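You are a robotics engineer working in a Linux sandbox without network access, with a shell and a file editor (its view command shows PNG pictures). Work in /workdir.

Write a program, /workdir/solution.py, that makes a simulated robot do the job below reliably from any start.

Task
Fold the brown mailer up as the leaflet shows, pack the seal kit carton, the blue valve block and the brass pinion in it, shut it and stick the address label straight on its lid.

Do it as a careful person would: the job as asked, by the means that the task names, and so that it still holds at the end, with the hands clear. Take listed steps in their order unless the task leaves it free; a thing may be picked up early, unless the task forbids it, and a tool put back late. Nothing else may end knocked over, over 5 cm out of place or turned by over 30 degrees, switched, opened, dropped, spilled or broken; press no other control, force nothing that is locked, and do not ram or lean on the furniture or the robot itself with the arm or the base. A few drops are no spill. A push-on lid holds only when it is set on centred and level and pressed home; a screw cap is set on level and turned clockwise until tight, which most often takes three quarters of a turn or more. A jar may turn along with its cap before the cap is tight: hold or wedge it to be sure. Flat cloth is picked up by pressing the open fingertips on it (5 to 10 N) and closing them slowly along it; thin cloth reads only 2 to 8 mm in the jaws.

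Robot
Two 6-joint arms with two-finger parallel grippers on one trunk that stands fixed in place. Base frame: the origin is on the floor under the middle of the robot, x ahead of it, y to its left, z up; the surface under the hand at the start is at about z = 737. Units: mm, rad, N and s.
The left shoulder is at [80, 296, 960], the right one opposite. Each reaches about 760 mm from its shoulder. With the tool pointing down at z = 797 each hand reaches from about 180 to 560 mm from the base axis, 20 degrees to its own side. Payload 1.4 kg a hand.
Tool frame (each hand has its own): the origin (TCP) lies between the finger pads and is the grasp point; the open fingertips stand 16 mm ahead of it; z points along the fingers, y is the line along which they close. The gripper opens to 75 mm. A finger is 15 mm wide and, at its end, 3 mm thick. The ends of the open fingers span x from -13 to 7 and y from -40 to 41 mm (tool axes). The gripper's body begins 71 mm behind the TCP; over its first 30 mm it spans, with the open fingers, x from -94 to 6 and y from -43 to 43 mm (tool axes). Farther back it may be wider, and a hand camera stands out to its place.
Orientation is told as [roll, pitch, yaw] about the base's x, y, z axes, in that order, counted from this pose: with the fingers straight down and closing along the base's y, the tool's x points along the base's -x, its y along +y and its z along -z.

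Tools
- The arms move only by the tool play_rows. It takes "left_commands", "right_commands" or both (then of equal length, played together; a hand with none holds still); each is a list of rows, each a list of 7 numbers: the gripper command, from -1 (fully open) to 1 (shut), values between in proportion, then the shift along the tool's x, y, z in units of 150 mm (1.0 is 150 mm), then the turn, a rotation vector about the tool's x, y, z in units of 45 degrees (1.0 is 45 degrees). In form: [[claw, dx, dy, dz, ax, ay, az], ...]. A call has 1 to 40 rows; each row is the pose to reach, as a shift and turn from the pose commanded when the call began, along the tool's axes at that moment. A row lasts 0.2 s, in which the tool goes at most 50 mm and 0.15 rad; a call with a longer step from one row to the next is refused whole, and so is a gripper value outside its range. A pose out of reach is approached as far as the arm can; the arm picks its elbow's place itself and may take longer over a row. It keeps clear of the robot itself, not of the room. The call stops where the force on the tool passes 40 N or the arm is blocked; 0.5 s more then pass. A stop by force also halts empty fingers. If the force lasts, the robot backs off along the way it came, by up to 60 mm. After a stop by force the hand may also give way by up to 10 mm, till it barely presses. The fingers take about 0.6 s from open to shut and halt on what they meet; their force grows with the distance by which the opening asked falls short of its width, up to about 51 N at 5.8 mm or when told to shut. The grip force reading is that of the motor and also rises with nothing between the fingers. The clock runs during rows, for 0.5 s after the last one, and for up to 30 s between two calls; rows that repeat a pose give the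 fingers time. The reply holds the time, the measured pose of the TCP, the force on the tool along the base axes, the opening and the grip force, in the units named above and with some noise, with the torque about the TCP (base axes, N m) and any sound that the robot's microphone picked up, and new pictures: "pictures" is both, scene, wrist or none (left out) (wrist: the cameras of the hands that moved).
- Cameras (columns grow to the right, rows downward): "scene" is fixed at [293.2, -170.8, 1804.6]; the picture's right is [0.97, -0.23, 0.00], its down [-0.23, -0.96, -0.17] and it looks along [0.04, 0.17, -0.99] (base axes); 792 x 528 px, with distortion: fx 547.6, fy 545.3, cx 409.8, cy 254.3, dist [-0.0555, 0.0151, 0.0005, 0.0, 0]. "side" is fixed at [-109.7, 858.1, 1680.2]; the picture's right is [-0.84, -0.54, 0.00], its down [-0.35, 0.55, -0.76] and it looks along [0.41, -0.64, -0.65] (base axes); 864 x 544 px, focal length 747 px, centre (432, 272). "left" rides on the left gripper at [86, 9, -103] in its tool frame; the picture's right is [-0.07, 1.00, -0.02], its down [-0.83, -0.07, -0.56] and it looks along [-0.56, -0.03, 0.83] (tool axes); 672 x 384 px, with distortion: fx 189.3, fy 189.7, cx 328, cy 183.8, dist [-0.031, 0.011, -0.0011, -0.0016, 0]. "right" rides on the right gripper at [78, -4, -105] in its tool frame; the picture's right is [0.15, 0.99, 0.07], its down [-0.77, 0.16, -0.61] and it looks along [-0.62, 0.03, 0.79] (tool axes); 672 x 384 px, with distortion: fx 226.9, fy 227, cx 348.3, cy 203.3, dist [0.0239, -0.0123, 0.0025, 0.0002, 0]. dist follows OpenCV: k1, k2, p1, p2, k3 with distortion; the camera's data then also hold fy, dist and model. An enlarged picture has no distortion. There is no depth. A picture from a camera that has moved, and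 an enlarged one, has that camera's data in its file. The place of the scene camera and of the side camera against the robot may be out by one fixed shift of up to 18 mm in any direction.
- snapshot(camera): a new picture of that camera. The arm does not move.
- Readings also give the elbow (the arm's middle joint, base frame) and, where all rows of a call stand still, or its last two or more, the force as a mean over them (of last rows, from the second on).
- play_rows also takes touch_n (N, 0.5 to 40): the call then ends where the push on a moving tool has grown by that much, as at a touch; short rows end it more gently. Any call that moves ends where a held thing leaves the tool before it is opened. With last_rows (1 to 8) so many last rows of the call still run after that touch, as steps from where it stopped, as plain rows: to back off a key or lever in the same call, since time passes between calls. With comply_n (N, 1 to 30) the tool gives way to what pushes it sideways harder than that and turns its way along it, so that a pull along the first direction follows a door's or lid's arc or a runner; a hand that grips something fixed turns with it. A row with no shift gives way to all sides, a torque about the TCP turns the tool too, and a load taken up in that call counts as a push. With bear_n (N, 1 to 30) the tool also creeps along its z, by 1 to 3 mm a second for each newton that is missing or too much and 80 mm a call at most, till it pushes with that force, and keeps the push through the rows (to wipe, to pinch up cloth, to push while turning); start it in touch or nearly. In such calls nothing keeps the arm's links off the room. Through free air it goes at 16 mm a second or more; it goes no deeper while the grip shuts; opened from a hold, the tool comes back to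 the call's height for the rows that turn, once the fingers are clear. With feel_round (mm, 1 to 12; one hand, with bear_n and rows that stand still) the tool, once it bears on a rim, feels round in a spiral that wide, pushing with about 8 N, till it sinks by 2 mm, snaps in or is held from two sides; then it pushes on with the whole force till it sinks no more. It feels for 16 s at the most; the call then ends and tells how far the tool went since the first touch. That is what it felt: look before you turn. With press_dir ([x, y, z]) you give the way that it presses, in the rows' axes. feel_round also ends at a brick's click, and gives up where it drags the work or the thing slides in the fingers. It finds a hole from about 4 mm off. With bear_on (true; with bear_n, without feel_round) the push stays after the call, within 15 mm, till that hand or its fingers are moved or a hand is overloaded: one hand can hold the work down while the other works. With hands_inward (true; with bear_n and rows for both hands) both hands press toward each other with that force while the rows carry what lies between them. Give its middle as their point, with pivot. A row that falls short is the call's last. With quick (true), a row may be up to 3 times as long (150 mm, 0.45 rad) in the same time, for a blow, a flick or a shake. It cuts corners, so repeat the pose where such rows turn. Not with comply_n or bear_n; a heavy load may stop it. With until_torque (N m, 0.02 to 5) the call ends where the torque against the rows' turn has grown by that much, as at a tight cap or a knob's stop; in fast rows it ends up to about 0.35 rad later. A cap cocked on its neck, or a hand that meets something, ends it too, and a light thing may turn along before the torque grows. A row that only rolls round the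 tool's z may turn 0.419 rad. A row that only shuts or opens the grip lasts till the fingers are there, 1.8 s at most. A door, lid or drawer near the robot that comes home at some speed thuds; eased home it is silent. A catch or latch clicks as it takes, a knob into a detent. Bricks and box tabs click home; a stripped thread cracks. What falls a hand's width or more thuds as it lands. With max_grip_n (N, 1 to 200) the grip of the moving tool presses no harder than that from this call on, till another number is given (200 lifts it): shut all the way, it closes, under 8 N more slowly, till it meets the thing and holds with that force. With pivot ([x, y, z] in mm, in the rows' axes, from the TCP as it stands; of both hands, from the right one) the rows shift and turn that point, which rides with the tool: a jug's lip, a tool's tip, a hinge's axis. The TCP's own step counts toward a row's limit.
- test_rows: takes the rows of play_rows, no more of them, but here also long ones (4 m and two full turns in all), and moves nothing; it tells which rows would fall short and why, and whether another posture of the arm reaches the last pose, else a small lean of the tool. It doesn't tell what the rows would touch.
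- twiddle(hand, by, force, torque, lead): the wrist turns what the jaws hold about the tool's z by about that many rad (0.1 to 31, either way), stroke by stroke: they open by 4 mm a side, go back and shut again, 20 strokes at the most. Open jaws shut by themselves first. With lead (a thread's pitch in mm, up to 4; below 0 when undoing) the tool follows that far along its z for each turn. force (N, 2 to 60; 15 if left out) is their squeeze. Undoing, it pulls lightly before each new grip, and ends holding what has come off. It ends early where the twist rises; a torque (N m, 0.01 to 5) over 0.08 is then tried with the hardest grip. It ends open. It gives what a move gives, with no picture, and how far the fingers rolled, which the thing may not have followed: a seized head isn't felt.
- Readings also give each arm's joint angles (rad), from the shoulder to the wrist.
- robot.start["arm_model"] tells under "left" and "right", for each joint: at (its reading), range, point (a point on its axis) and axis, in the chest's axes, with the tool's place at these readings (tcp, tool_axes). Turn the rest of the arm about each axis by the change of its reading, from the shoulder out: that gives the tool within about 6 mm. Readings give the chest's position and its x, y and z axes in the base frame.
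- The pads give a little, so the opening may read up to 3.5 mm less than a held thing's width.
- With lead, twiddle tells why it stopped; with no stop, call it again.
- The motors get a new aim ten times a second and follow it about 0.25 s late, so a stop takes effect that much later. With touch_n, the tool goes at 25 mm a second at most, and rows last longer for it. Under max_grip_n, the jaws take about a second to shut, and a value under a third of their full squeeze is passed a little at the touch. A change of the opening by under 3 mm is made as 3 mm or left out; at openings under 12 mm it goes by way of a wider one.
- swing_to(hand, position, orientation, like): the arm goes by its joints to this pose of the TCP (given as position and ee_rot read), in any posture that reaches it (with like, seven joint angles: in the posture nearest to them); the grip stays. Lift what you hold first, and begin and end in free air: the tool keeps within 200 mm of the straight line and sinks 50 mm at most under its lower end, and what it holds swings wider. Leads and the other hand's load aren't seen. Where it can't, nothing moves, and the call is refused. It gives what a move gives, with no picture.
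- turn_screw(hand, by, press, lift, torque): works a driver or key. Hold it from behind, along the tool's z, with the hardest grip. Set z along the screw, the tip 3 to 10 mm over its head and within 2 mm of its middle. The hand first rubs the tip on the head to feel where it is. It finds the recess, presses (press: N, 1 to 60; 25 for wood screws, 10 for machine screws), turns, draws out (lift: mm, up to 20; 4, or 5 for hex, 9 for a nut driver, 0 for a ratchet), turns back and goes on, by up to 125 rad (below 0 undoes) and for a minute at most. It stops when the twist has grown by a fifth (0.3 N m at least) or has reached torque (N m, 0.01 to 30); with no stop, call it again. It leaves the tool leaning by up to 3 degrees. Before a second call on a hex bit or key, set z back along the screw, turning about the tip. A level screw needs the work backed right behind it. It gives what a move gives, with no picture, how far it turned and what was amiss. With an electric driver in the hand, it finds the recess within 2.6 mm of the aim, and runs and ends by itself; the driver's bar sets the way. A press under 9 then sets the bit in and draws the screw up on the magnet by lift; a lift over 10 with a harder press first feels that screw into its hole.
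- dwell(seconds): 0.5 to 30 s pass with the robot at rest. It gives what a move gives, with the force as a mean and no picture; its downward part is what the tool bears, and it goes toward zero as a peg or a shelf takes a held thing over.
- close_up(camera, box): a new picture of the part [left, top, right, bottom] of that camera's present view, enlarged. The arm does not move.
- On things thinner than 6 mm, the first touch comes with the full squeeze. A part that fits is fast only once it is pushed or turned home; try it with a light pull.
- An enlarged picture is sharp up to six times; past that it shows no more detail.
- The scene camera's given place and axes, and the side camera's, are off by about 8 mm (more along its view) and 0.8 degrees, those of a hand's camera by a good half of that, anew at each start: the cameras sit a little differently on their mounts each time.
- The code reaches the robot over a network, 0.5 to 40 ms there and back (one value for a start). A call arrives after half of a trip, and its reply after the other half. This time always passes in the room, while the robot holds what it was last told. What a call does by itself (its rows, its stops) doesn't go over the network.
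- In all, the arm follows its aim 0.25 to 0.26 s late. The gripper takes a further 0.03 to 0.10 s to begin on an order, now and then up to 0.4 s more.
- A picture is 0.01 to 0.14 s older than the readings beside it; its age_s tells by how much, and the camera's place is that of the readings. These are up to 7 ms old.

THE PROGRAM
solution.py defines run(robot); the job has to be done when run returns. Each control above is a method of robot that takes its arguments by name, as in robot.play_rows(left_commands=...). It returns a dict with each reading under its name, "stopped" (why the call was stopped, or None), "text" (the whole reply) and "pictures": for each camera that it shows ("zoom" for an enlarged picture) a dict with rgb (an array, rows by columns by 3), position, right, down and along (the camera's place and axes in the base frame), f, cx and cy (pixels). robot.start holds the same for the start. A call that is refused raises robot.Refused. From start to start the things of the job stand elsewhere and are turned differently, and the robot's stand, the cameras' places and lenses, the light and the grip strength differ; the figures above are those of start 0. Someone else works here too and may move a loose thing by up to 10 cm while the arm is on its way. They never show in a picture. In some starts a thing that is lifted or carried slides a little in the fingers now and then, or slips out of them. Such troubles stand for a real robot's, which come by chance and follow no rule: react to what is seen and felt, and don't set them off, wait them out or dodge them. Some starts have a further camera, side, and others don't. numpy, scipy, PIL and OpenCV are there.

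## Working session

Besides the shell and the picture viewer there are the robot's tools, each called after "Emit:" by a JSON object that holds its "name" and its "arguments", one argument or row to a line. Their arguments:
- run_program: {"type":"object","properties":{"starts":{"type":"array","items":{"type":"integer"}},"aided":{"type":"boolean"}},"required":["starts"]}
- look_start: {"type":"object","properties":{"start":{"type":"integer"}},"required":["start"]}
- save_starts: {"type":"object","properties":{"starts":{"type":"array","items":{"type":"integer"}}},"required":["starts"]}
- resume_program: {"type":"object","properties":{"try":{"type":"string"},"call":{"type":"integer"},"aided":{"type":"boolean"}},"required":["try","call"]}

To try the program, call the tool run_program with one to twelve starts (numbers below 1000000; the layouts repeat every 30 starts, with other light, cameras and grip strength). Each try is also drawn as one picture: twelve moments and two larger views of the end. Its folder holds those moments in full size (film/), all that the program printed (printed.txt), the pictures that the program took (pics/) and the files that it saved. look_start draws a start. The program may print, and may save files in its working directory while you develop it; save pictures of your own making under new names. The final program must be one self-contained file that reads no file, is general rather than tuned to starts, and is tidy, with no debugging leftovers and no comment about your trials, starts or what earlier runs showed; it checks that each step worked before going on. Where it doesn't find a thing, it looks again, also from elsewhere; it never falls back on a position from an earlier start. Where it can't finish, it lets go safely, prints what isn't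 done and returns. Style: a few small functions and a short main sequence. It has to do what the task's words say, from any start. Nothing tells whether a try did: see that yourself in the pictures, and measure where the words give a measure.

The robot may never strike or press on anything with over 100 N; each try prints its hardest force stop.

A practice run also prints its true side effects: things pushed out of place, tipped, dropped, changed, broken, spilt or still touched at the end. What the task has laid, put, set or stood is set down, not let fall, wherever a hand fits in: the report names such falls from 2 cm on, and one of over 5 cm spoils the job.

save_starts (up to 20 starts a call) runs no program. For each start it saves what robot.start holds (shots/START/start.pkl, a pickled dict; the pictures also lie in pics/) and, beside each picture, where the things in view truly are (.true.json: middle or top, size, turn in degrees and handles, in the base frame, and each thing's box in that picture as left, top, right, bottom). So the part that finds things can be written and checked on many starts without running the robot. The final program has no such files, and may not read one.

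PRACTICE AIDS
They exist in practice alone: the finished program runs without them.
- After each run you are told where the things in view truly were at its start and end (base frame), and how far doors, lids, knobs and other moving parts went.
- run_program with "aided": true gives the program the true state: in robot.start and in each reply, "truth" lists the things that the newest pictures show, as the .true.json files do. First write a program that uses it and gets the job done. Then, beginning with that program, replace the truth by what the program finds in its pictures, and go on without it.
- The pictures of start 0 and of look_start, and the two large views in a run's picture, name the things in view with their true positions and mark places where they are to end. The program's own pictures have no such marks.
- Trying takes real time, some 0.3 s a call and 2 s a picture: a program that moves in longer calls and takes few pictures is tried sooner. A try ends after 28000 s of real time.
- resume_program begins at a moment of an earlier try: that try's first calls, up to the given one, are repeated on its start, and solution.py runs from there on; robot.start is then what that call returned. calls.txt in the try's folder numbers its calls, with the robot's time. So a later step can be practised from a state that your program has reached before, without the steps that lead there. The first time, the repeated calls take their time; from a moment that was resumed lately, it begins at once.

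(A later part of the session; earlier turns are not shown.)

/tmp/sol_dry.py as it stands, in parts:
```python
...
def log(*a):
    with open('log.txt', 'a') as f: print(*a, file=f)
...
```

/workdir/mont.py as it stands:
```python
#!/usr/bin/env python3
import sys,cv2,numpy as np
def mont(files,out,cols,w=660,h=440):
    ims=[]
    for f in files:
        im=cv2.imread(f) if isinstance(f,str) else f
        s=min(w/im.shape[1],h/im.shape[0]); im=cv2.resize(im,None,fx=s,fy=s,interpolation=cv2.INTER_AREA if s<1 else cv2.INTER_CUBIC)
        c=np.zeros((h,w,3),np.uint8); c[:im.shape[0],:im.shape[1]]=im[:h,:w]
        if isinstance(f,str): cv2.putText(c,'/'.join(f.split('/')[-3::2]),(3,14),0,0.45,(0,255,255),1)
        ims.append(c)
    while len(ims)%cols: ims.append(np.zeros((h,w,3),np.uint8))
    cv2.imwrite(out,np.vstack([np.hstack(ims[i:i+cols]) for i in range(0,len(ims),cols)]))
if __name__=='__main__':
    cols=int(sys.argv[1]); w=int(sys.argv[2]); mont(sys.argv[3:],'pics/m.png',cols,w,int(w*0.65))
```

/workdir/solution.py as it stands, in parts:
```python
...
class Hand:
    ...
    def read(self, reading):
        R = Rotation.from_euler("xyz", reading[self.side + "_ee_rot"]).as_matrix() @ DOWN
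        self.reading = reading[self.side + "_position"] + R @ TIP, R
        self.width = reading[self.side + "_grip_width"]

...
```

View /workdir/pics/m.png

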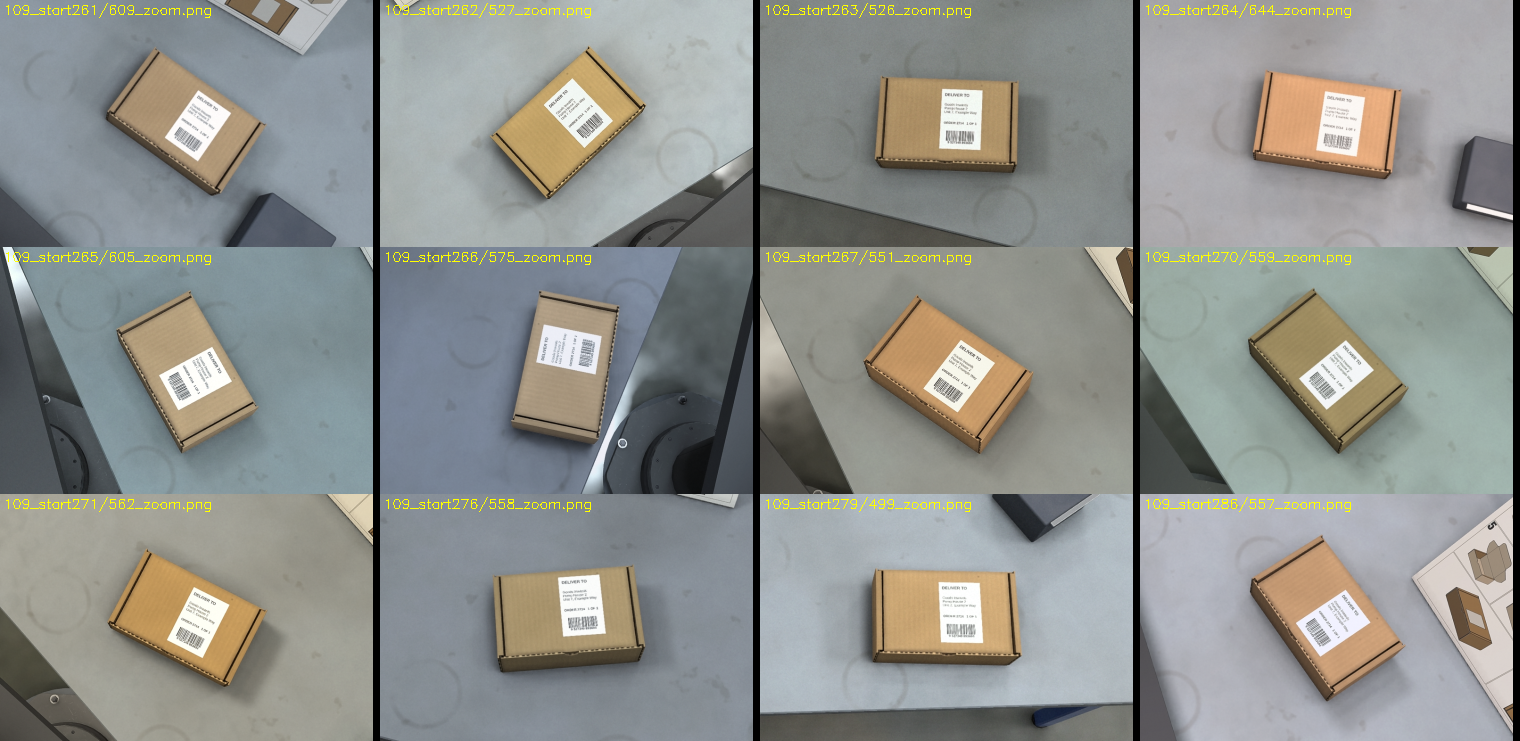

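```bash
cd /workdir; cmp solution.py old/solution_109_final.py && echo same; grep -n -E '#|print\(|open\(|pickle|imwrite' solution.py | cut -c1-190; python3 - <<'E'
import ast,re,collections
s=open('/workdir/solution.py').read(); t=ast.parse(s)
names=[n.name for n in ast.walk(t) if isinstance(n,(ast.FunctionDef,ast.ClassDef))]+[x.id for n in t.body if isinstance(n,ast.Assign) for g in n.targets for x in ast.walk(g) if isinstance(x,ast.Name)]
print('unused:',[n for n in names if len(re.findall(r'\b'+n+r'\b',s))<2])
print('longest:',sorted(((n.end_lineno-n.lineno+1,n.name) for n in ast.walk(t) if isinstance(n,ast.FunctionDef)),reverse=True)[:5])
E
```

```text
same
21:# ---------------------------------------------------------------- geometry
52:# ---------------------------------------------------------------- arms
55:TIP, WRIST = vec(-2, 0, 16), vec(-42, 0, -182.3)  # the fingertips from the TCP, and the wrist from them
56:STIFFNESS = vec(1400, 1400, 1400, 175, 175, 175)  # N mm for each degree
57:CHEST = vec(0, 0, 800), 0, (153, 425, 61)  # a block: its middle, heading and half sizes
143:        self.error = np.zeros(17)  # joint zeros, shift and tilt of the shoulder, shift and turn of the camera
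156:        self.contact = 0 * X  # from the fingertips to where the hand presses, in its own axes
289:# ---------------------------------------------------------------- the mailer
380:        self.camera_side = None  # of the hand that is to take it: 1 for left, -1 for right
432:# ---------------------------------------------------------------- seeing
541:# How the things look on a table that is GREY: height, mm for each pixel, and coloured faces.
602:# ---------------------------------------------------------------- the work bench
605:BESIDE = vec(-40, 230, 160), leaning(30, 12)  # a pose beside the mailer, out of the scene camera's way
790:# ---------------------------------------------------------------- finding the things
845:    shade = (contrast(rgb, 0.85 * colour)[..., 3] < 0.35) & (grid @ X > bench.box.pose[0] + 100)  # nearer, it may be the floor
883:# ---------------------------------------------------------------- making room
885:NEAREST = 290  # how near to the robot the hands can still work on the mailer
904:        self.raised = np.array([60 * Z] + [p for corners, _ in halfway.faces() for p in corners if p[2] > 25])  # flat card fits under the chest
994:# ---------------------------------------------------------------- folding
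996:# Where and how a wall is pinched, and how far apart the fingers may then be.
1234:# ---------------------------------------------------------------- the parts
1236:# Width between the jaws, grip force, and the y and heading of the part's place in the box.
1398:# ---------------------------------------------------------------- shutting
1496:# ---------------------------------------------------------------- the label
1498:OFF_MIDDLE = 19  # how far to the right of the lid's middle the leaflet shows the label
1591:# ---------------------------------------------------------------- the job
1595:# For each step: how the mailer is slid to its place, what is fetched for it, and the ways of doing it.
1624:        with suppress(Failed):  # the loaded arm may hide the mailer
1651:        print(f"Stopped: {trouble}. Not done: {', '.join(job)}.")
unused: ['run', '__call__']
longest: [(26, 'drag'), (25, 'align'), (24, 'tuck_in'), (24, 'blank'), (22, 'calibrate')]
```

Emit:
{"name": "run_program", "arguments": {
  "starts": [272,277,278,280,282,284,285,287,288,289,298,299]
}}

```text
start 272: the program ran to its end; ended at 893 s after 546 calls; force stops 0; side effects: none; picture: runs/110_start272/film.png
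truly, at the start (base frame, mm): brown mailer middle [339.0, 9.0, 745.0], turned -102.0 degrees; seal kit carton middle [327.0, 343.0, 751.0], turned 134.0 degrees; brown mailer inside top [343.0, 8.0, 746.0], turned -102.0 degrees; blue valve block middle [507.0, 269.0, 752.0], turned -164.0 degrees; brass pinion middle [207.0, 251.0, 752.0], turned 103.0 degrees; address label middle [367.0, -453.0, 818.0], turned -61.0 degrees; brown mailer right front ear middle [212.0, -103.0, 745.0], turned to -0.0 degrees (shut 90.0, open 0.0); brown mailer front wall middle [238.0, 30.0, 745.0], turned to 0.0 degrees (shut 90.0, open 0.0); brown mailer left inner wall middle [384.0, 229.0, 745.0], turned to 0.0 degrees (shut 90.0, open 0.0); brown mailer left wall top middle [376.0, 190.0, 745.0], turned to 0.0 degrees (shut 90.0, open 0.0); brown mailer right outer wall middle [310.0, -133.0, 745.0], turned to -0.0 degrees (shut 90.0, open 0.0); brown mailer left front ear middle [266.0, 162.0, 745.0], turned to -0.0 degrees (shut 90.0, open 0.0); brown mailer left outer wall middle [368.0, 151.0, 745.0], turned to 0.0 degrees (shut 90.0, open 0.0); brown mailer right wall top middle [302.0, -172.0, 745.0], turned to 0.0 degrees (shut 90.0, open 0.0); brown mailer right inner wall middle [294.0, -210.0, 745.0], turned to 0.0 degrees (shut 90.0, open 0.0); brown mailer right back ear middle [411.0, -144.0, 745.0], turned to 0.0 degrees (shut 90.0, open 0.0)
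truly, at the end (base frame, mm): brown mailer middle [432.0, -2.0, 745.0], turned -80.0 degrees; seal kit carton middle [443.0, -47.0, 754.0], turned -170.0 degrees; blue valve block middle [418.0, 48.0, 755.0], turned -170.0 degrees; brass pinion middle [421.0, 11.0, 755.0], turned 55.0 degrees; address label middle [435.0, -23.0, 818.0], turned -78.0 degrees
truly, parts that move: brown mailer right front ear turns from 90 (shut) to 0 (open) degrees: -0 at the start, -32.6 to 159 on the way, 89.6 at the end; brown mailer front wall turns from 90 (shut) to 0 (open) degrees: 0 at the start, 0 to 148.4 on the way, 89.3 at the end; brown mailer left inner wall turns from 90 (shut) to 0 (open) degrees: 0 at the start, -1.1 to 102.5 on the way, 98.2 at the end; brown mailer left wall top turns from 90 (shut) to 0 (open) degrees: 0 at the start, -1.5 to 88.7 on the way, 81.1 at the end; brown mailer right outer wall turns from 90 (shut) to 0 (open) degrees: -0 at the start, -6.9 to 90.3 on the way, 89.7 at the end; brown mailer left front ear turns from 90 (shut) to 0 (open) degrees: -0 at the start, -32.7 to 158.1 on the way, 89.6 at the end; brown mailer left outer wall turns from 90 (shut) to 0 (open) degrees: 0 at the start, -5.6 to 90 on the way, 89.7 at the end; brown mailer right wall top turns from 90 (shut) to 0 (open) degrees: 0 at the start, -1.6 to 99.7 on the way, 81.6 at the end

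start 277: the program ran to its end; ended at 809 s after 490 calls; force stops 0; side effects: none; picture: runs/110_start277/film.png
truly, at the start (base frame, mm): brown mailer middle [370.0, -35.0, 734.0], turned -100.0 degrees; seal kit carton middle [682.0, 190.0, 741.0], turned -86.0 degrees; brown mailer inside top [374.0, -36.0, 736.0], turned -100.0 degrees; blue valve block middle [361.0, 331.0, 740.0], turned 4.0 degrees; brass pinion middle [291.0, 307.0, 741.0], turned 102.0 degrees; address label middle [365.0, -475.0, 808.0], turned -114.0 degrees; brown mailer front wall middle [269.0, -18.0, 734.0], turned to 0.0 degrees (shut 90.0, open 0.0); brown mailer right front ear middle [246.0, -151.0, 734.0], turned to -0.0 degrees (shut 90.0, open 0.0); brown mailer left front ear middle [293.0, 115.0, 734.0], turned to -0.0 degrees (shut 90.0, open 0.0); brown mailer right outer wall middle [345.0, -178.0, 734.0], turned to -0.0 degrees (shut 90.0, open 0.0); brown mailer left wall top middle [402.0, 147.0, 734.0], turned to 0.0 degrees (shut 90.0, open 0.0); brown mailer left inner wall middle [409.0, 185.0, 734.0], turned to 0.0 degrees (shut 90.0, open 0.0); brown mailer right wall top middle [338.0, -217.0, 734.0], turned to 0.0 degrees (shut 90.0, open 0.0); brown mailer left outer wall middle [395.0, 107.0, 734.0], turned to 0.0 degrees (shut 90.0, open 0.0); brown mailer right inner wall middle [331.0, -256.0, 734.0], turned to 0.0 degrees (shut 90.0, open 0.0); brown mailer back wall middle [471.0, -53.0, 734.0], turned to -0.0 degrees (shut 90.0, open 0.0)
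truly, at the end (base frame, mm): brown mailer middle [432.0, -24.0, 734.0], turned -88.0 degrees; seal kit carton middle [436.0, -65.0, 744.0], turned 3.0 degrees; brown mailer inside top [436.0, -24.0, 736.0], turned -88.0 degrees; blue valve block middle [433.0, 29.0, 743.0], turned 1.0 degrees; brass pinion middle [431.0, -12.0, 745.0], turned 18.0 degrees; address label middle [438.0, -42.0, 807.0], turned -88.0 degrees; label feeder middle [397.0, -490.0, 770.0], turned -114.0 degrees
truly, parts that move: brown mailer front wall turns from 90 (shut) to 0 (open) degrees: 0 at the start, 0 to 151.1 on the way, 89.3 at the end; brown mailer right front ear turns from 90 (shut) to 0 (open) degrees: -0 at the start, -44.2 to 159.6 on the way, 89.6 at the end; brown mailer left front ear turns from 90 (shut) to 0 (open) degrees: -0 at the start, -44.3 to 158.3 on the way, 89.6 at the end; brown mailer right outer wall turns from 90 (shut) to 0 (open) degrees: -0 at the start, -6.8 to 90.3 on the way, 89.7 at the end; brown mailer left wall top turns from 90 (shut) to 0 (open) degrees: 0 at the start, -0.8 to 98 on the way, 81.8 at the end; brown mailer left inner wall turns from 90 (shut) to 0 (open) degrees: 0 at the start, -0.4 to 104.9 on the way, 97.6 at the end; brown mailer right wall top turns from 90 (shut) to 0 (open) degrees: 0 at the start, -1.6 to 99.7 on the way, 81.8 at the end; brown mailer left outer wall turns from 90 (shut) to 0 (open) degrees: 0 at the start, -4.8 to 90 on the way, 89.7 at the end

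start 278: the program ran to its end; ended at 781 s after 461 calls; force stops 0; side effects: none; picture: runs/110_start278/film.png
truly, at the start (base frame, mm): brown mailer middle [347.0, 216.0, 741.0], turned -86.0 degrees; seal kit carton middle [601.0, 447.0, 747.0], turned 86.0 degrees; brown mailer inside top [351.0, 216.0, 742.0], turned -86.0 degrees; blue valve block middle [457.0, 568.0, 747.0], turned -110.0 degrees; brass pinion middle [258.0, 573.0, 747.0], turned 55.0 degrees; address label middle [633.0, -50.0, 814.0], turned -107.0 degrees; brown mailer right front ear middle [255.0, 73.0, 741.0], turned to -0.0 degrees (shut 90.0, open 0.0); brown mailer right outer wall middle [357.0, 71.0, 741.0], turned to -0.0 degrees (shut 90.0, open 0.0); brown mailer right wall top middle [360.0, 31.0, 741.0], turned to 0.0 degrees (shut 90.0, open 0.0); brown mailer right inner wall middle [363.0, -8.0, 741.0], turned to 0.0 degrees (shut 90.0, open 0.0); brown mailer front wall middle [244.0, 208.0, 741.0], turned to 0.0 degrees (shut 90.0, open 0.0); brown mailer right back ear middle [458.0, 88.0, 741.0], turned to 0.0 degrees (shut 90.0, open 0.0); brown mailer left inner wall middle [330.0, 439.0, 741.0], turned to 0.0 degrees (shut 90.0, open 0.0); brown mailer back wall middle [449.0, 223.0, 741.0], turned to -0.0 degrees (shut 90.0, open 0.0); brown mailer left wall top middle [333.0, 400.0, 741.0], turned to 0.0 degrees (shut 90.0, open 0.0); brown mailer left front ear middle [235.0, 343.0, 741.0], turned to -0.0 degrees (shut 90.0, open 0.0)
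truly, at the end (base frame, mm): brown mailer middle [418.0, 7.0, 741.0], turned -87.0 degrees; seal kit carton middle [428.0, -34.0, 750.0], turned 3.0 degrees; brown mailer inside top [422.0, 7.0, 742.0], turned -87.0 degrees; blue valve block middle [417.0, 58.0, 750.0], turned -178.0 degrees; brass pinion middle [414.0, 17.0, 750.0], turned 7.0 degrees; address label middle [420.0, -14.0, 813.0], turned -86.0 degrees
truly, parts that move: brown mailer right front ear turns from 90 (shut) to 0 (open) degrees: -0 at the start, -26.5 to 157.4 on the way, 89.6 at the end; brown mailer right outer wall turns from 90 (shut) to 0 (open) degrees: -0 at the start, -6.4 to 90.3 on the way, 89.7 at the end; brown mailer right wall top turns from 90 (shut) to 0 (open) degrees: 0 at the start, -1.2 to 99.7 on the way, 80.1 at the end; brown mailer right inner wall turns from 90 (shut) to 0 (open) degrees: 0 at the start, -0.7 to 106.7 on the way, 99.3 at the end; brown mailer front wall turns from 90 (shut) to 0 (open) degrees: 0 at the start, 0 to 145.9 on the way, 89.3 at the end; brown mailer right back ear turns from 90 (shut) to 0 (open) degrees: 0 at the start, 0 to 161.8 on the way, 89.6 at the end; brown mailer left inner wall turns from 90 (shut) to 0 (open) degrees: 0 at the start, -0.7 to 109.9 on the way, 96.2 at the end; brown mailer back wall turns from 90 (shut) to 0 (open) degrees: -0 at the start, -0 to 91.1 on the way, 90.9 at the end

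start 280: the program ran to its end; ended at 769 s after 474 calls; force stops 0; side effects: none; picture: runs/110_start280/film.png
truly, at the start (base frame, mm): brown mailer middle [453.0, -72.0, 740.0], turned -48.0 degrees; seal kit carton middle [427.0, 340.0, 747.0], turned -157.0 degrees; brown mailer inside top [456.0, -69.0, 742.0], turned -48.0 degrees; blue valve block middle [569.0, 304.0, 747.0], turned 10.0 degrees; brass pinion middle [317.0, 202.0, 747.0], turned 152.0 degrees; address label middle [619.0, -384.0, 814.0], turned -73.0 degrees; brown mailer front wall middle [377.0, -140.0, 740.0], turned to 0.0 degrees (shut 90.0, open 0.0); brown mailer left front ear middle [288.0, -38.0, 740.0], turned to -0.0 degrees (shut 90.0, open 0.0); brown mailer left outer wall middle [357.0, 37.0, 740.0], turned to 0.0 degrees (shut 90.0, open 0.0); brown mailer right front ear middle [467.0, -240.0, 740.0], turned to -0.0 degrees (shut 90.0, open 0.0); brown mailer left wall top middle [330.0, 66.0, 740.0], turned to 0.0 degrees (shut 90.0, open 0.0); brown mailer left inner wall middle [304.0, 96.0, 740.0], turned to 0.0 degrees (shut 90.0, open 0.0); brown mailer right outer wall middle [550.0, -180.0, 740.0], turned to -0.0 degrees (shut 90.0, open 0.0); brown mailer back wall middle [530.0, -3.0, 740.0], turned to -0.0 degrees (shut 90.0, open 0.0); brown mailer left back ear middle [439.0, 97.0, 740.0], turned to 0.0 degrees (shut 90.0, open 0.0); brown mailer right wall top middle [576.0, -210.0, 740.0], turned to 0.0 degrees (shut 90.0, open 0.0)
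truly, at the end (base frame, mm): brown mailer middle [416.0, -2.0, 740.0], turned -85.0 degrees; seal kit carton middle [424.0, -45.0, 750.0], turned -175.0 degrees; brown mailer inside top [420.0, -2.0, 742.0], turned -85.0 degrees; blue valve block middle [414.0, 47.0, 750.0], turned 4.0 degrees; brass pinion middle [412.0, 5.0, 750.0], turned 172.0 degrees; address label middle [418.0, -24.0, 813.0], turned -86.0 degrees
truly, parts that move: brown mailer front wall turns from 90 (shut) to 0 (open) degrees: 0 at the start, 0 to 151.6 on the way, 89.3 at the end; brown mailer left front ear turns from 90 (shut) to 0 (open) degrees: -0 at the start, -45.9 to 159.9 on the way, 89.6 at the end; brown mailer left outer wall turns from 90 (shut) to 0 (open) degrees: 0 at the start, -4.4 to 90.3 on the way, 89.7 at the end; brown mailer right front ear turns from 90 (shut) to 0 (open) degrees: -0 at the start, -46.4 to 157.8 on the way, 89.6 at the end; brown mailer left wall top turns from 90 (shut) to 0 (open) degrees: 0 at the start, -0.7 to 99.8 on the way, 82.4 at the end; brown mailer left inner wall turns from 90 (shut) to 0 (open) degrees: 0 at the start, -0.4 to 102 on the way, 96.9 at the end; brown mailer right outer wall turns from 90 (shut) to 0 (open) degrees: -0 at the start, -6 to 90.3 on the way, 89.7 at the end; brown mailer back wall turns from 90 (shut) to 0 (open) degrees: -0 at the start, -0 to 91.1 on the way, 91 at the end

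start 282: the program ran to its end; ended at 744 s after 455 calls; force stops 0; side effects: none; picture: runs/110_start282/film.png
truly, at the start (base frame, mm): brown mailer middle [384.0, 35.0, 740.0], turned -104.0 degrees; seal kit carton middle [296.0, 448.0, 747.0], turned 64.0 degrees; brown mailer inside top [388.0, 34.0, 742.0], turned -104.0 degrees; blue valve block middle [552.0, 380.0, 747.0], turned -43.0 degrees; brass pinion middle [458.0, 562.0, 747.0], turned -136.0 degrees; address label middle [471.0, -331.0, 814.0], turned -85.0 degrees; brown mailer left front ear middle [318.0, 191.0, 740.0], turned to -0.0 degrees (shut 90.0, open 0.0); label feeder middle [506.0, -328.0, 776.0], turned -85.0 degrees; brown mailer right inner wall middle [331.0, -183.0, 740.0], turned to 0.0 degrees (shut 90.0, open 0.0); brown mailer left wall top middle [428.0, 215.0, 740.0], turned to 0.0 degrees (shut 90.0, open 0.0); brown mailer left inner wall middle [438.0, 253.0, 740.0], turned to 0.0 degrees (shut 90.0, open 0.0); brown mailer left outer wall middle [419.0, 176.0, 740.0], turned to 0.0 degrees (shut 90.0, open 0.0); brown mailer right wall top middle [340.0, -144.0, 740.0], turned to 0.0 degrees (shut 90.0, open 0.0); brown mailer front wall middle [284.0, 60.0, 740.0], turned to 0.0 degrees (shut 90.0, open 0.0); brown mailer right outer wall middle [350.0, -106.0, 740.0], turned to -0.0 degrees (shut 90.0, open 0.0); brown mailer left back ear middle [515.0, 142.0, 740.0], turned to 0.0 degrees (shut 90.0, open 0.0)
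truly, at the end (base frame, mm): brown mailer middle [435.0, -21.0, 740.0], turned -92.0 degrees; seal kit carton middle [431.0, -66.0, 750.0], turned -1.0 degrees; brown mailer inside top [439.0, -21.0, 742.0], turned -92.0 degrees; blue valve block middle [434.0, 29.0, 750.0], turned -3.0 degrees; brass pinion middle [426.0, -11.0, 750.0], turned 171.0 degrees; address label middle [436.0, -42.0, 813.0], turned -92.0 degrees
truly, parts that move: brown mailer left front ear turns from 90 (shut) to 0 (open) degrees: -0 at the start, -54.1 to 157.7 on the way, 89.6 at the end; brown mailer right inner wall turns from 90 (shut) to 0 (open) degrees: 0 at the start, -0.5 to 105 on the way, 98.5 at the end; brown mailer left wall top turns from 90 (shut) to 0 (open) degrees: 0 at the start, -1.3 to 89.4 on the way, 79.9 at the end; brown mailer left inner wall turns from 90 (shut) to 0 (open) degrees: 0 at the start, -0.8 to 111.9 on the way, 99.5 at the end; brown mailer left outer wall turns from 90 (shut) to 0 (open) degrees: 0 at the start, -5.7 to 90.3 on the way, 89.7 at the end; brown mailer right wall top turns from 90 (shut) to 0 (open) degrees: 0 at the start, -1 to 99.7 on the way, 80.9 at the end; brown mailer front wall turns from 90 (shut) to 0 (open) degrees: 0 at the start, 0 to 153.7 on the way, 89.3 at the end; brown mailer right outer wall turns from 90 (shut) to 0 (open) degrees: -0 at the start, -5.6 to 90.3 on the way, 89.7 at the end

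start 284: the program ran to its end; ended at 471 s after 281 calls; force stops 0; side effects: none; picture: runs/110_start284/film.png
truly, at the start (base frame, mm): brown mailer middle [363.0, 14.0, 742.0], turned -71.0 degrees; seal kit carton middle [321.0, 329.0, 749.0], turned -116.0 degrees; brown mailer inside top [367.0, 15.0, 744.0], turned -71.0 degrees; blue valve block middle [248.0, 364.0, 749.0], turned -90.0 degrees; brass pinion middle [452.0, 252.0, 749.0], turned -105.0 degrees; address label middle [494.0, -359.0, 816.0], turned -52.0 degrees; brown mailer left inner wall middle [291.0, 226.0, 742.0], turned to 0.0 degrees (shut 90.0, open 0.0); brown mailer left wall top middle [304.0, 189.0, 742.0], turned to 0.0 degrees (shut 90.0, open 0.0); brown mailer left outer wall middle [317.0, 151.0, 742.0], turned to 0.0 degrees (shut 90.0, open 0.0); brown mailer left back ear middle [416.0, 174.0, 742.0], turned to 0.0 degrees (shut 90.0, open 0.0); brown mailer left front ear middle [224.0, 109.0, 742.0], turned to -0.0 degrees (shut 90.0, open 0.0); brown mailer left lid wing middle [518.0, 197.0, 742.0], turned to 0.0 degrees (shut 90.0, open 0.0); label feeder middle [522.0, -337.0, 778.0], turned -52.0 degrees; brown mailer back wall middle [461.0, 47.0, 742.0], turned to -0.0 degrees (shut 90.0, open 0.0); brown mailer front wall middle [266.0, -19.0, 742.0], turned to 0.0 degrees (shut 90.0, open 0.0); brown mailer right inner wall middle [435.0, -199.0, 742.0], turned to 0.0 degrees (shut 90.0, open 0.0)
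truly, at the end (base frame, mm): brown mailer middle [372.0, 41.0, 743.0], turned -108.0 degrees; seal kit carton middle [511.0, 392.0, 749.0], turned -168.0 degrees; brown mailer inside top [376.0, 40.0, 744.0], turned -108.0 degrees; blue valve block middle [418.0, 405.0, 749.0], turned -163.0 degrees; brass pinion middle [341.0, 454.0, 749.0], turned -75.0 degrees; address label middle [494.0, -359.0, 816.0], turned -52.0 degrees
truly, parts that move: brown mailer left inner wall turns from 90 (shut) to 0 (open) degrees: 0 at the start, 0 to 0 on the way, 0 at the end; brown mailer left wall top turns from 90 (shut) to 0 (open) degrees: 0 at the start, 0 to 1.2 on the way, 1 at the end; brown mailer left outer wall turns from 90 (shut) to 0 (open) degrees: 0 at the start, -1 to 0.3 on the way, 0.2 at the end; brown mailer left back ear turns from 90 (shut) to 0 (open) degrees: 0 at the start, 0 to 0.3 on the way, 0.3 at the end; brown mailer left front ear turns from 90 (shut) to 0 (open) degrees: -0 at the start, -140 to 43.1 on the way, -83.1 at the end; brown mailer left lid wing turns from 90 (shut) to 0 (open) degrees: 0 at the start, 0 to 0.3 on the way, 0.3 at the end; brown mailer back wall turns from 90 (shut) to 0 (open) degrees: -0 at the start, -0 to -0 on the way, -0 at the end; brown mailer front wall turns from 90 (shut) to 0 (open) degrees: 0 at the start, 0 to 156.6 on the way, 89.7 at the end
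Stopped: a flap has not stayed folded. Not done: fold the left front ear, fold the right front ear, fold the right back ear, fold the left back ear, roll the left wall, roll the right wall, pack the carton, pack the block, pack the pinion, shut the lid, stick the label on, rub the label down, check the label.

start 285: the program ran to its end; ended at 816 s after 502 calls; force stops 0; side effects: none; picture: runs/110_start285/film.png
truly, at the start (base frame, mm): brown mailer middle [370.0, 93.0, 742.0], turned -89.0 degrees; seal kit carton middle [642.0, 348.0, 748.0], turned 19.0 degrees; brown mailer inside top [374.0, 93.0, 743.0], turned -89.0 degrees; blue valve block middle [472.0, 306.0, 749.0], turned 133.0 degrees; brass pinion middle [411.0, 444.0, 748.0], turned -44.0 degrees; address label middle [349.0, -419.0, 815.0], turned -71.0 degrees; brown mailer right front ear middle [272.0, -45.0, 742.0], turned to -0.0 degrees (shut 90.0, open 0.0); brown mailer left front ear middle [265.0, 225.0, 742.0], turned to -0.0 degrees (shut 90.0, open 0.0); brown mailer left wall top middle [365.0, 277.0, 742.0], turned to 0.0 degrees (shut 90.0, open 0.0); brown mailer left inner wall middle [364.0, 317.0, 742.0], turned to 0.0 degrees (shut 90.0, open 0.0); brown mailer left outer wall middle [366.0, 237.0, 742.0], turned to 0.0 degrees (shut 90.0, open 0.0); brown mailer right outer wall middle [374.0, -52.0, 742.0], turned to -0.0 degrees (shut 90.0, open 0.0); brown mailer right wall top middle [375.0, -92.0, 742.0], turned to 0.0 degrees (shut 90.0, open 0.0); brown mailer right inner wall middle [376.0, -132.0, 742.0], turned to 0.0 degrees (shut 90.0, open 0.0); brown mailer front wall middle [267.0, 90.0, 742.0], turned to 0.0 degrees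 (shut 90.0, open 0.0); brown mailer left back ear middle [468.0, 230.0, 742.0], turned to 0.0 degrees (shut 90.0, open 0.0)
truly, at the end (base frame, mm): brown mailer middle [447.0, 41.0, 742.0], turned -73.0 degrees; seal kit carton middle [460.0, 1.0, 751.0], turned 18.0 degrees; brown mailer inside top [450.0, 43.0, 743.0], turned -73.0 degrees; blue valve block middle [429.0, 93.0, 752.0], turned -162.0 degrees; brass pinion middle [428.0, 55.0, 751.0], turned -23.0 degrees; address label middle [453.0, 20.0, 814.0], turned -72.0 degrees; label feeder middle [382.0, -408.0, 778.0], turned -71.0 degrees
truly, parts that move: brown mailer right front ear turns from 90 (shut) to 0 (open) degrees: -0 at the start, -69.4 to 156 on the way, 89.6 at the end; brown mailer left front ear turns from 90 (shut) to 0 (open) degrees: -0 at the start, -140 to 43.8 on the way, -79.7 at the end; brown mailer left wall top turns from 90 (shut) to 0 (open) degrees: 0 at the start, -1.1 to 99.5 on the way, 80.9 at the end; brown mailer left inner wall turns from 90 (shut) to 0 (open) degrees: 0 at the start, -0.6 to 110.3 on the way, 98.5 at the end; brown mailer left outer wall turns from 90 (shut) to 0 (open) degrees: 0 at the start, -5.6 to 90.3 on the way, 89.7 at the end; brown mailer right outer wall turns from 90 (shut) to 0 (open) degrees: -0 at the start, -6.1 to 90.3 on the way, 89.7 at the end; brown mailer right wall top turns from 90 (shut) to 0 (open) degrees: 0 at the start, -1.2 to 99.7 on the way, 80.3 at the end; brown mailer right inner wall turns from 90 (shut) to 0 (open) degrees: 0 at the start, -0.7 to 108.6 on the way, 99.1 at the end

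start 287: the program ran to its end; ended at 776 s after 479 calls; force stops 0; side effects: none; picture: runs/110_start287/film.png
truly, at the start (base frame, mm): brown mailer middle [334.0, -25.0, 746.0], turned -76.0 degrees; seal kit carton middle [594.0, 393.0, 753.0], turned -43.0 degrees; brown mailer inside top [338.0, -24.0, 747.0], turned -76.0 degrees; blue valve block middle [390.0, 244.0, 752.0], turned -166.0 degrees; brass pinion middle [470.0, 312.0, 752.0], turned 55.0 degrees; address label middle [443.0, -427.0, 819.0], turned -101.0 degrees; brown mailer right outer wall middle [370.0, -166.0, 746.0], turned to -0.0 degrees (shut 90.0, open 0.0); brown mailer front wall middle [235.0, -50.0, 746.0], turned to 0.0 degrees (shut 90.0, open 0.0); brown mailer right front ear middle [269.0, -181.0, 746.0], turned to -0.0 degrees (shut 90.0, open 0.0); brown mailer right wall top middle [380.0, -204.0, 746.0], turned to 0.0 degrees (shut 90.0, open 0.0); brown mailer back wall middle [434.0, 0.0, 746.0], turned to -0.0 degrees (shut 90.0, open 0.0); brown mailer right back ear middle [466.0, -131.0, 746.0], turned to 0.0 degrees (shut 90.0, open 0.0); brown mailer right inner wall middle [389.0, -242.0, 746.0], turned to 0.0 degrees (shut 90.0, open 0.0); brown mailer left outer wall middle [299.0, 116.0, 746.0], turned to 0.0 degrees (shut 90.0, open 0.0); brown mailer left front ear middle [202.0, 81.0, 746.0], turned to -0.0 degrees (shut 90.0, open 0.0); brown mailer left back ear middle [400.0, 131.0, 746.0], turned to 0.0 degrees (shut 90.0, open 0.0)
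truly, at the end (base frame, mm): brown mailer middle [434.0, -17.0, 746.0], turned -83.0 degrees; seal kit carton middle [433.0, -58.0, 756.0], turned 7.0 degrees; brown mailer inside top [438.0, -16.0, 747.0], turned -83.0 degrees; blue valve block middle [428.0, 34.0, 755.0], turned -174.0 degrees; brass pinion middle [425.0, -3.0, 755.0], turned 28.0 degrees; address label middle [439.0, -38.0, 819.0], turned -83.0 degrees
truly, parts that move: brown mailer right outer wall turns from 90 (shut) to 0 (open) degrees: -0 at the start, -6.8 to 90.3 on the way, 89.7 at the end; brown mailer front wall turns from 90 (shut) to 0 (open) degrees: 0 at the start, 0 to 150.8 on the way, 89.3 at the end; brown mailer right front ear turns from 90 (shut) to 0 (open) degrees: -0 at the start, -43.2 to 159.9 on the way, 89.6 at the end; brown mailer right wall top turns from 90 (shut) to 0 (open) degrees: 0 at the start, -1.4 to 99.7 on the way, 80.6 at the end; brown mailer back wall turns from 90 (shut) to 0 (open) degrees: -0 at the start, -0.3 to 91.1 on the way, 91 at the end; brown mailer right back ear turns from 90 (shut) to 0 (open) degrees: 0 at the start, 0 to 155.7 on the way, 89.6 at the end; brown mailer right inner wall turns from 90 (shut) to 0 (open) degrees: 0 at the start, -0.9 to 104.4 on the way, 98.7 at the end; brown mailer left outer wall turns from 90 (shut) to 0 (open) degrees: 0 at the start, -5.5 to 90.2 on the way, 89.6 at the end

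start 288: the program ran to its end; ended at 818 s after 505 calls; force stops 0; side effects: none; picture: runs/110_start288/film.png
truly, at the start (base frame, mm): brown mailer middle [471.0, -160.0, 739.0], turned -14.0 degrees; seal kit carton middle [484.0, 259.0, 746.0], turned 49.0 degrees; brown mailer inside top [472.0, -156.0, 741.0], turned -14.0 degrees; blue valve block middle [345.0, 196.0, 746.0], turned -17.0 degrees; brass pinion middle [588.0, 262.0, 746.0], turned -21.0 degrees; address label middle [443.0, -501.0, 813.0], turned -132.0 degrees; label feeder middle [469.0, -524.0, 775.0], turned -132.0 degrees; brown mailer left front ear middle [316.0, -226.0, 739.0], turned to -0.0 degrees (shut 90.0, open 0.0); brown mailer front wall middle [447.0, -259.0, 739.0], turned to 0.0 degrees (shut 90.0, open 0.0); brown mailer left outer wall middle [331.0, -125.0, 739.0], turned to -0.0 degrees (shut 90.0, open 0.0); brown mailer left wall top middle [292.0, -116.0, 739.0], turned to 0.0 degrees (shut 90.0, open 0.0); brown mailer left inner wall middle [254.0, -106.0, 739.0], turned to 0.0 degrees (shut 90.0, open 0.0); brown mailer left lid wing middle [399.0, 69.0, 739.0], turned to 0.0 degrees (shut 90.0, open 0.0); brown mailer right front ear middle [579.0, -290.0, 739.0], turned to -0.0 degrees (shut 90.0, open 0.0)
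truly, at the end (base frame, mm): brown mailer middle [407.0, -13.0, 739.0], turned -83.0 degrees; seal kit carton middle [414.0, -57.0, 749.0], turned 7.0 degrees; brown mailer inside top [411.0, -13.0, 741.0], turned -83.0 degrees; blue valve block middle [405.0, 36.0, 749.0], turned 7.0 degrees; brass pinion middle [404.0, -10.0, 749.0], turned -93.0 degrees; address label middle [412.0, -34.0, 812.0], turned -83.0 degrees
truly, parts that move: brown mailer left front ear turns from 90 (shut) to 0 (open) degrees: -0 at the start, -42.3 to 157.7 on the way, 89.6 at the end; brown mailer front wall turns from 90 (shut) to 0 (open) degrees: 0 at the start, 0 to 150.6 on the way, 89.4 at the end; brown mailer left outer wall turns from 90 (shut) to 0 (open) degrees: -0 at the start, -5.5 to 90.3 on the way, 89.7 at the end; brown mailer left wall top turns from 90 (shut) to 0 (open) degrees: 0 at the start, -1.1 to 99.3 on the way, 81.5 at the end; brown mailer left inner wall turns from 90 (shut) to 0 (open) degrees: 0 at the start, -0.5 to 106 on the way, 97.9 at the end; brown mailer left lid wing turns from 90 (shut) to 0 (open) degrees: 0 at the start, 0 to 172 on the way, 103.2 at the end; brown mailer right front ear turns from 90 (shut) to 0 (open) degrees: -0 at the start, -42.3 to 158.5 on the way, 89.6 at the end; brown mailer tuck flap turns from 90 (shut) to 0 (open) degrees: -0 at the start, -0.3 to 114.2 on the way, 88.6 at the end

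start 289: the program ran to its end; ended at 912 s after 549 calls; force stops 0; side effects: none; picture: runs/110_start289/film.png
truly, at the start (base frame, mm): brown mailer middle [264.0, -83.0, 737.0], turned -96.0 degrees; seal kit carton middle [299.0, 236.0, 743.0], turned 71.0 degrees; brown mailer inside top [267.0, -83.0, 738.0], turned -96.0 degrees; blue valve block middle [414.0, 262.0, 743.0], turned 177.0 degrees; brass pinion middle [572.0, 254.0, 743.0], turned 87.0 degrees; address label middle [385.0, -507.0, 810.0], turned -71.0 degrees; brown mailer left wall top middle [284.0, 101.0, 737.0], turned to 0.0 degrees (shut 90.0, open 0.0); brown mailer left inner wall middle [289.0, 140.0, 737.0], turned to 0.0 degrees (shut 90.0, open 0.0); brown mailer left outer wall middle [280.0, 61.0, 737.0], turned to 0.0 degrees (shut 90.0, open 0.0); brown mailer left back ear middle [380.0, 40.0, 737.0], turned to 0.0 degrees (shut 90.0, open 0.0); brown mailer left front ear middle [178.0, 63.0, 737.0], turned to -0.0 degrees (shut 90.0, open 0.0); brown mailer left lid wing middle [481.0, 18.0, 737.0], turned to 0.0 degrees (shut 90.0, open 0.0); brown mailer back wall middle [366.0, -94.0, 737.0], turned to -0.0 degrees (shut 90.0, open 0.0); brown mailer right outer wall middle [247.0, -227.0, 737.0], turned to -0.0 degrees (shut 90.0, open 0.0); brown mailer right back ear middle [349.0, -228.0, 737.0], turned to 0.0 degrees (shut 90.0, open 0.0); brown mailer right wall top middle [243.0, -266.0, 737.0], turned to 0.0 degrees (shut 90.0, open 0.0)
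truly, at the end (base frame, mm): brown mailer middle [433.0, 14.0, 737.0], turned -76.0 degrees; seal kit carton middle [446.0, -27.0, 746.0], turned 16.0 degrees; brown mailer inside top [437.0, 15.0, 738.0], turned -76.0 degrees; blue valve block middle [423.0, 64.0, 746.0], turned -167.0 degrees; brass pinion middle [423.0, 26.0, 746.0], turned 94.0 degrees; address label middle [437.0, -6.0, 809.0], turned -77.0 degrees
truly, parts that move: brown mailer left wall top turns from 90 (shut) to 0 (open) degrees: 0 at the start, -1.3 to 93.2 on the way, 85.1 at the end; brown mailer left inner wall turns from 90 (shut) to 0 (open) degrees: 0 at the start, -1 to 109.9 on the way, 94.3 at the end; brown mailer left outer wall turns from 90 (shut) to 0 (open) degrees: 0 at the start, -5.5 to 90.2 on the way, 89.6 at the end; brown mailer left back ear turns from 90 (shut) to 0 (open) degrees: 0 at the start, 0 to 156.3 on the way, 89.6 at the end; brown mailer left front ear turns from 90 (shut) to 0 (open) degrees: -0 at the start, -30.7 to 158 on the way, 89.6 at the end; brown mailer left lid wing turns from 90 (shut) to 0 (open) degrees: 0 at the start, -1.5 to 172 on the way, 103.2 at the end; brown mailer back wall turns from 90 (shut) to 0 (open) degrees: -0 at the start, -0 to 91.1 on the way, 91 at the end; brown mailer right outer wall turns from 90 (shut) to 0 (open) degrees: -0 at the start, -7 to 90.3 on the way, 89.7 at the end

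start 298: the program ran to its end; ended at 806 s after 486 calls; force stops 0; side effects: none; picture: runs/110_start298/film.png
truly, at the start (base frame, mm): brown mailer middle [322.0, -18.0, 736.0], turned -126.0 degrees; seal kit carton middle [499.0, 335.0, 742.0], turned 21.0 degrees; brown mailer inside top [325.0, -20.0, 737.0], turned -126.0 degrees; blue valve block middle [346.0, 431.0, 743.0], turned -49.0 degrees; brass pinion middle [396.0, 256.0, 742.0], turned 153.0 degrees; address label middle [338.0, -348.0, 809.0], turned -103.0 degrees; brown mailer back wall middle [406.0, -78.0, 736.0], turned to -0.0 degrees (shut 90.0, open 0.0); brown mailer right outer wall middle [237.0, -136.0, 736.0], turned to -0.0 degrees (shut 90.0, open 0.0); brown mailer right back ear middle [326.0, -187.0, 736.0], turned to 0.0 degrees (shut 90.0, open 0.0); brown mailer right wall top middle [214.0, -168.0, 736.0], turned to 0.0 degrees (shut 90.0, open 0.0); brown mailer front wall middle [238.0, 42.0, 736.0], turned to 0.0 degrees (shut 90.0, open 0.0); brown mailer right front ear middle [160.0, -68.0, 736.0], turned to -0.0 degrees (shut 90.0, open 0.0); brown mailer right inner wall middle [191.0, -200.0, 736.0], turned to 0.0 degrees (shut 90.0, open 0.0); brown mailer lid middle [488.0, -137.0, 736.0], turned to -0.0 degrees (shut 90.0, open 0.0); brown mailer right lid wing middle [416.0, -239.0, 736.0], turned to 0.0 degrees (shut 90.0, open 0.0); brown mailer left front ear middle [318.0, 151.0, 736.0], turned to -0.0 degrees (shut 90.0, open 0.0)
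truly, at the end (base frame, mm): brown mailer middle [453.0, 15.0, 736.0], turned -84.0 degrees; seal kit carton middle [457.0, -27.0, 745.0], turned 8.0 degrees; brown mailer inside top [457.0, 15.0, 737.0], turned -84.0 degrees; blue valve block middle [448.0, 66.0, 746.0], turned 6.0 degrees; brass pinion middle [444.0, 27.0, 745.0], turned 115.0 degrees; address label middle [454.0, -5.0, 808.0], turned -83.0 degrees
truly, parts that move: brown mailer back wall turns from 90 (shut) to 0 (open) degrees: -0 at the start, -0 to 91.1 on the way, 90.9 at the end; brown mailer right outer wall turns from 90 (shut) to 0 (open) degrees: -0 at the start, -7.4 to 90.3 on the way, 89.7 at the end; brown mailer right back ear turns from 90 (shut) to 0 (open) degrees: 0 at the start, 0 to 157.2 on the way, 89.6 at the end; brown mailer right wall top turns from 90 (shut) to 0 (open) degrees: 0 at the start, -1.6 to 99.5 on the way, 80.6 at the end; brown mailer front wall turns from 90 (shut) to 0 (open) degrees: 0 at the start, 0 to 152.6 on the way, 89.4 at the end; brown mailer right front ear turns from 90 (shut) to 0 (open) degrees: -0 at the start, -49.9 to 155.6 on the way, 89.6 at the end; brown mailer right inner wall turns from 90 (shut) to 0 (open) degrees: 0 at the start, -1.1 to 104.9 on the way, 98.8 at the end; brown mailer lid turns from 90 (shut) to 0 (open) degrees: -0 at the start, -4 to 91.2 on the way, 91.2 at the end

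start 299: the program ran to its end; ended at 780 s after 483 calls; force stops 0; side effects: none; picture: runs/110_start299/film.png
truly, at the start (base frame, mm): brown mailer middle [333.0, -107.0, 744.0], turned -100.0 degrees; seal kit carton middle [384.0, 313.0, 752.0], turned -161.0 degrees; brown mailer inside top [337.0, -108.0, 746.0], turned -100.0 degrees; blue valve block middle [525.0, 216.0, 751.0], turned 70.0 degrees; brass pinion middle [414.0, 174.0, 751.0], turned -143.0 degrees; address label middle [477.0, -460.0, 818.0], turned -129.0 degrees; brown mailer right outer wall middle [308.0, -250.0, 744.0], turned to 0.0 degrees (shut 90.0, open 0.0); brown mailer front wall middle [231.0, -89.0, 744.0], turned to 0.0 degrees (shut 90.0, open 0.0); brown mailer right front ear middle [209.0, -223.0, 744.0], turned to 0.0 degrees (shut 90.0, open 0.0); brown mailer right wall top middle [301.0, -289.0, 744.0], turned to 0.0 degrees (shut 90.0, open 0.0); brown mailer back wall middle [434.0, -124.0, 744.0], turned to -0.0 degrees (shut 90.0, open 0.0); brown mailer right back ear middle [410.0, -257.0, 744.0], turned to 0.0 degrees (shut 90.0, open 0.0); brown mailer right inner wall middle [295.0, -328.0, 744.0], turned to 0.0 degrees (shut 90.0, open 0.0); brown mailer left front ear middle [255.0, 43.0, 744.0], turned to -0.0 degrees (shut 90.0, open 0.0); brown mailer left outer wall middle [357.0, 36.0, 744.0], turned to 0.0 degrees (shut 90.0, open 0.0); brown mailer left back ear middle [456.0, 9.0, 744.0], turned to 0.0 degrees (shut 90.0, open 0.0)
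truly, at the end (base frame, mm): brown mailer middle [395.0, -8.0, 744.0], turned -83.0 degrees; seal kit carton middle [400.0, -51.0, 755.0], turned -173.0 degrees; brown mailer inside top [399.0, -7.0, 746.0], turned -83.0 degrees; blue valve block middle [390.0, 41.0, 754.0], turned 6.0 degrees; brass pinion middle [392.0, -3.0, 754.0], turned 133.0 degrees; address label middle [395.0, -28.0, 817.0], turned -83.0 degrees
truly, parts that move: brown mailer right outer wall turns from 90 (shut) to 0 (open) degrees: 0 at the start, -7.7 to 90.3 on the way, 89.6 at the end; brown mailer front wall turns from 90 (shut) to 0 (open) degrees: 0 at the start, 0 to 152.9 on the way, 89.3 at the end; brown mailer right front ear turns from 90 (shut) to 0 (open) degrees: 0 at the start, -50.7 to 158.5 on the way, 89.6 at the end; brown mailer right wall top turns from 90 (shut) to 0 (open) degrees: 0 at the start, -1.7 to 99.8 on the way, 85.4 at the end; brown mailer back wall turns from 90 (shut) to 0 (open) degrees: -0 at the start, -0 to 91.1 on the way, 91 at the end; brown mailer right back ear turns from 90 (shut) to 0 (open) degrees: 0 at the start, 0 to 157.1 on the way, 89.6 at the end; brown mailer right inner wall turns from 90 (shut) to 0 (open) degrees: 0 at the start, -1.2 to 107.5 on the way, 94 at the end; brown mailer left front ear turns from 90 (shut) to 0 (open) degrees: -0 at the start, -50.7 to 156.2 on the way, 89.6 at the end
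```

```bash
cd /workdir
for n in 284 285; do ls runs/110_start$n/pics | grep -E 'zoom.png' | sort -V | head -20 | tr '\n' ' '; echo; done
python3 - <<'E'
import glob,re,collections
S=collections.defaultdict(list)
for f in glob.glob('/workdir/runs/10[27]_*/log.txt')+glob.glob('/workdir/runs/09[5-8]_*/log.txt'):
    for l in open(f):
        if l[:2]=='==': st=l.split()[1]
        if 'stray' in l: S[st].append(int(l.split()[1]))
for k,v in S.items(): print(k,len(v),sorted(v)[-8:])
E
```

```text
035_zoom.png 037_zoom.png 090_zoom.png 109_zoom.png 127_zoom.png 193_zoom.png 194_zoom.png 213_zoom.png 214_zoom.png 238_zoom.png 239_zoom.png 240_zoom.png 255_zoom.png 262_zoom.png 278_zoom.png 285_zoom.png 292_zoom.png 307_zoom.png 
035_zoom.png 037_zoom.png 088_zoom.png 107_zoom.png 169_zoom.png 170_zoom.png 189_zoom.png 190_zoom.png 214_zoom.png 215_zoom.png 216_zoom.png 226_zoom.png 241_zoom.png 242_zoom.png 258_zoom.png 259_zoom.png 276_zoom.png 277_zoom.png 294_zoom.png 295_zoom.png 
front 36 [0, 0, 0, 0, 0, 0, 0, 0]
bend 37 [425, 500, 500, 525, 525, 575, 1000, 7825]
earL 36 [175, 200, 200, 200, 325, 325, 375, 825]
earR 36 [0, 0, 0, 0, 0, 0, 0, 0]
bearR 36 [0, 0, 0, 0, 0, 0, 0, 0]
bearL 36 [0, 0, 0, 0, 0, 0, 0, 0]
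rollL 35 [0, 25, 50, 75, 75, 75, 150, 225]
rollR 35 [25, 50, 50, 75, 75, 125, 175, 250]
carton 35 [25, 50, 50, 75, 75, 100, 125, 275]
block 35 [25, 50, 50, 75, 75, 100, 125, 275]
pinion 35 [50, 75, 75, 75, 100, 100, 150, 350]
shut 35 [0, 0, 0, 0, 0, 0, 0, 0]
label 35 [0, 0, 0, 0, 0, 0, 0, 0]
rub 35 [0, 0, 0, 0, 0, 0, 0, 0]
```

```bash
cd /workdir; cmp solution.py old/solution_109_final.py && echo "solution.py = build 109"; diff -rq src old/src_109; ./mont.py 3 500 runs/110_start284/pics/{239,255,307}_zoom.png runs/110_start285/pics/{215,241,258}_zoom.png
```

```text
solution.py = build 109
```

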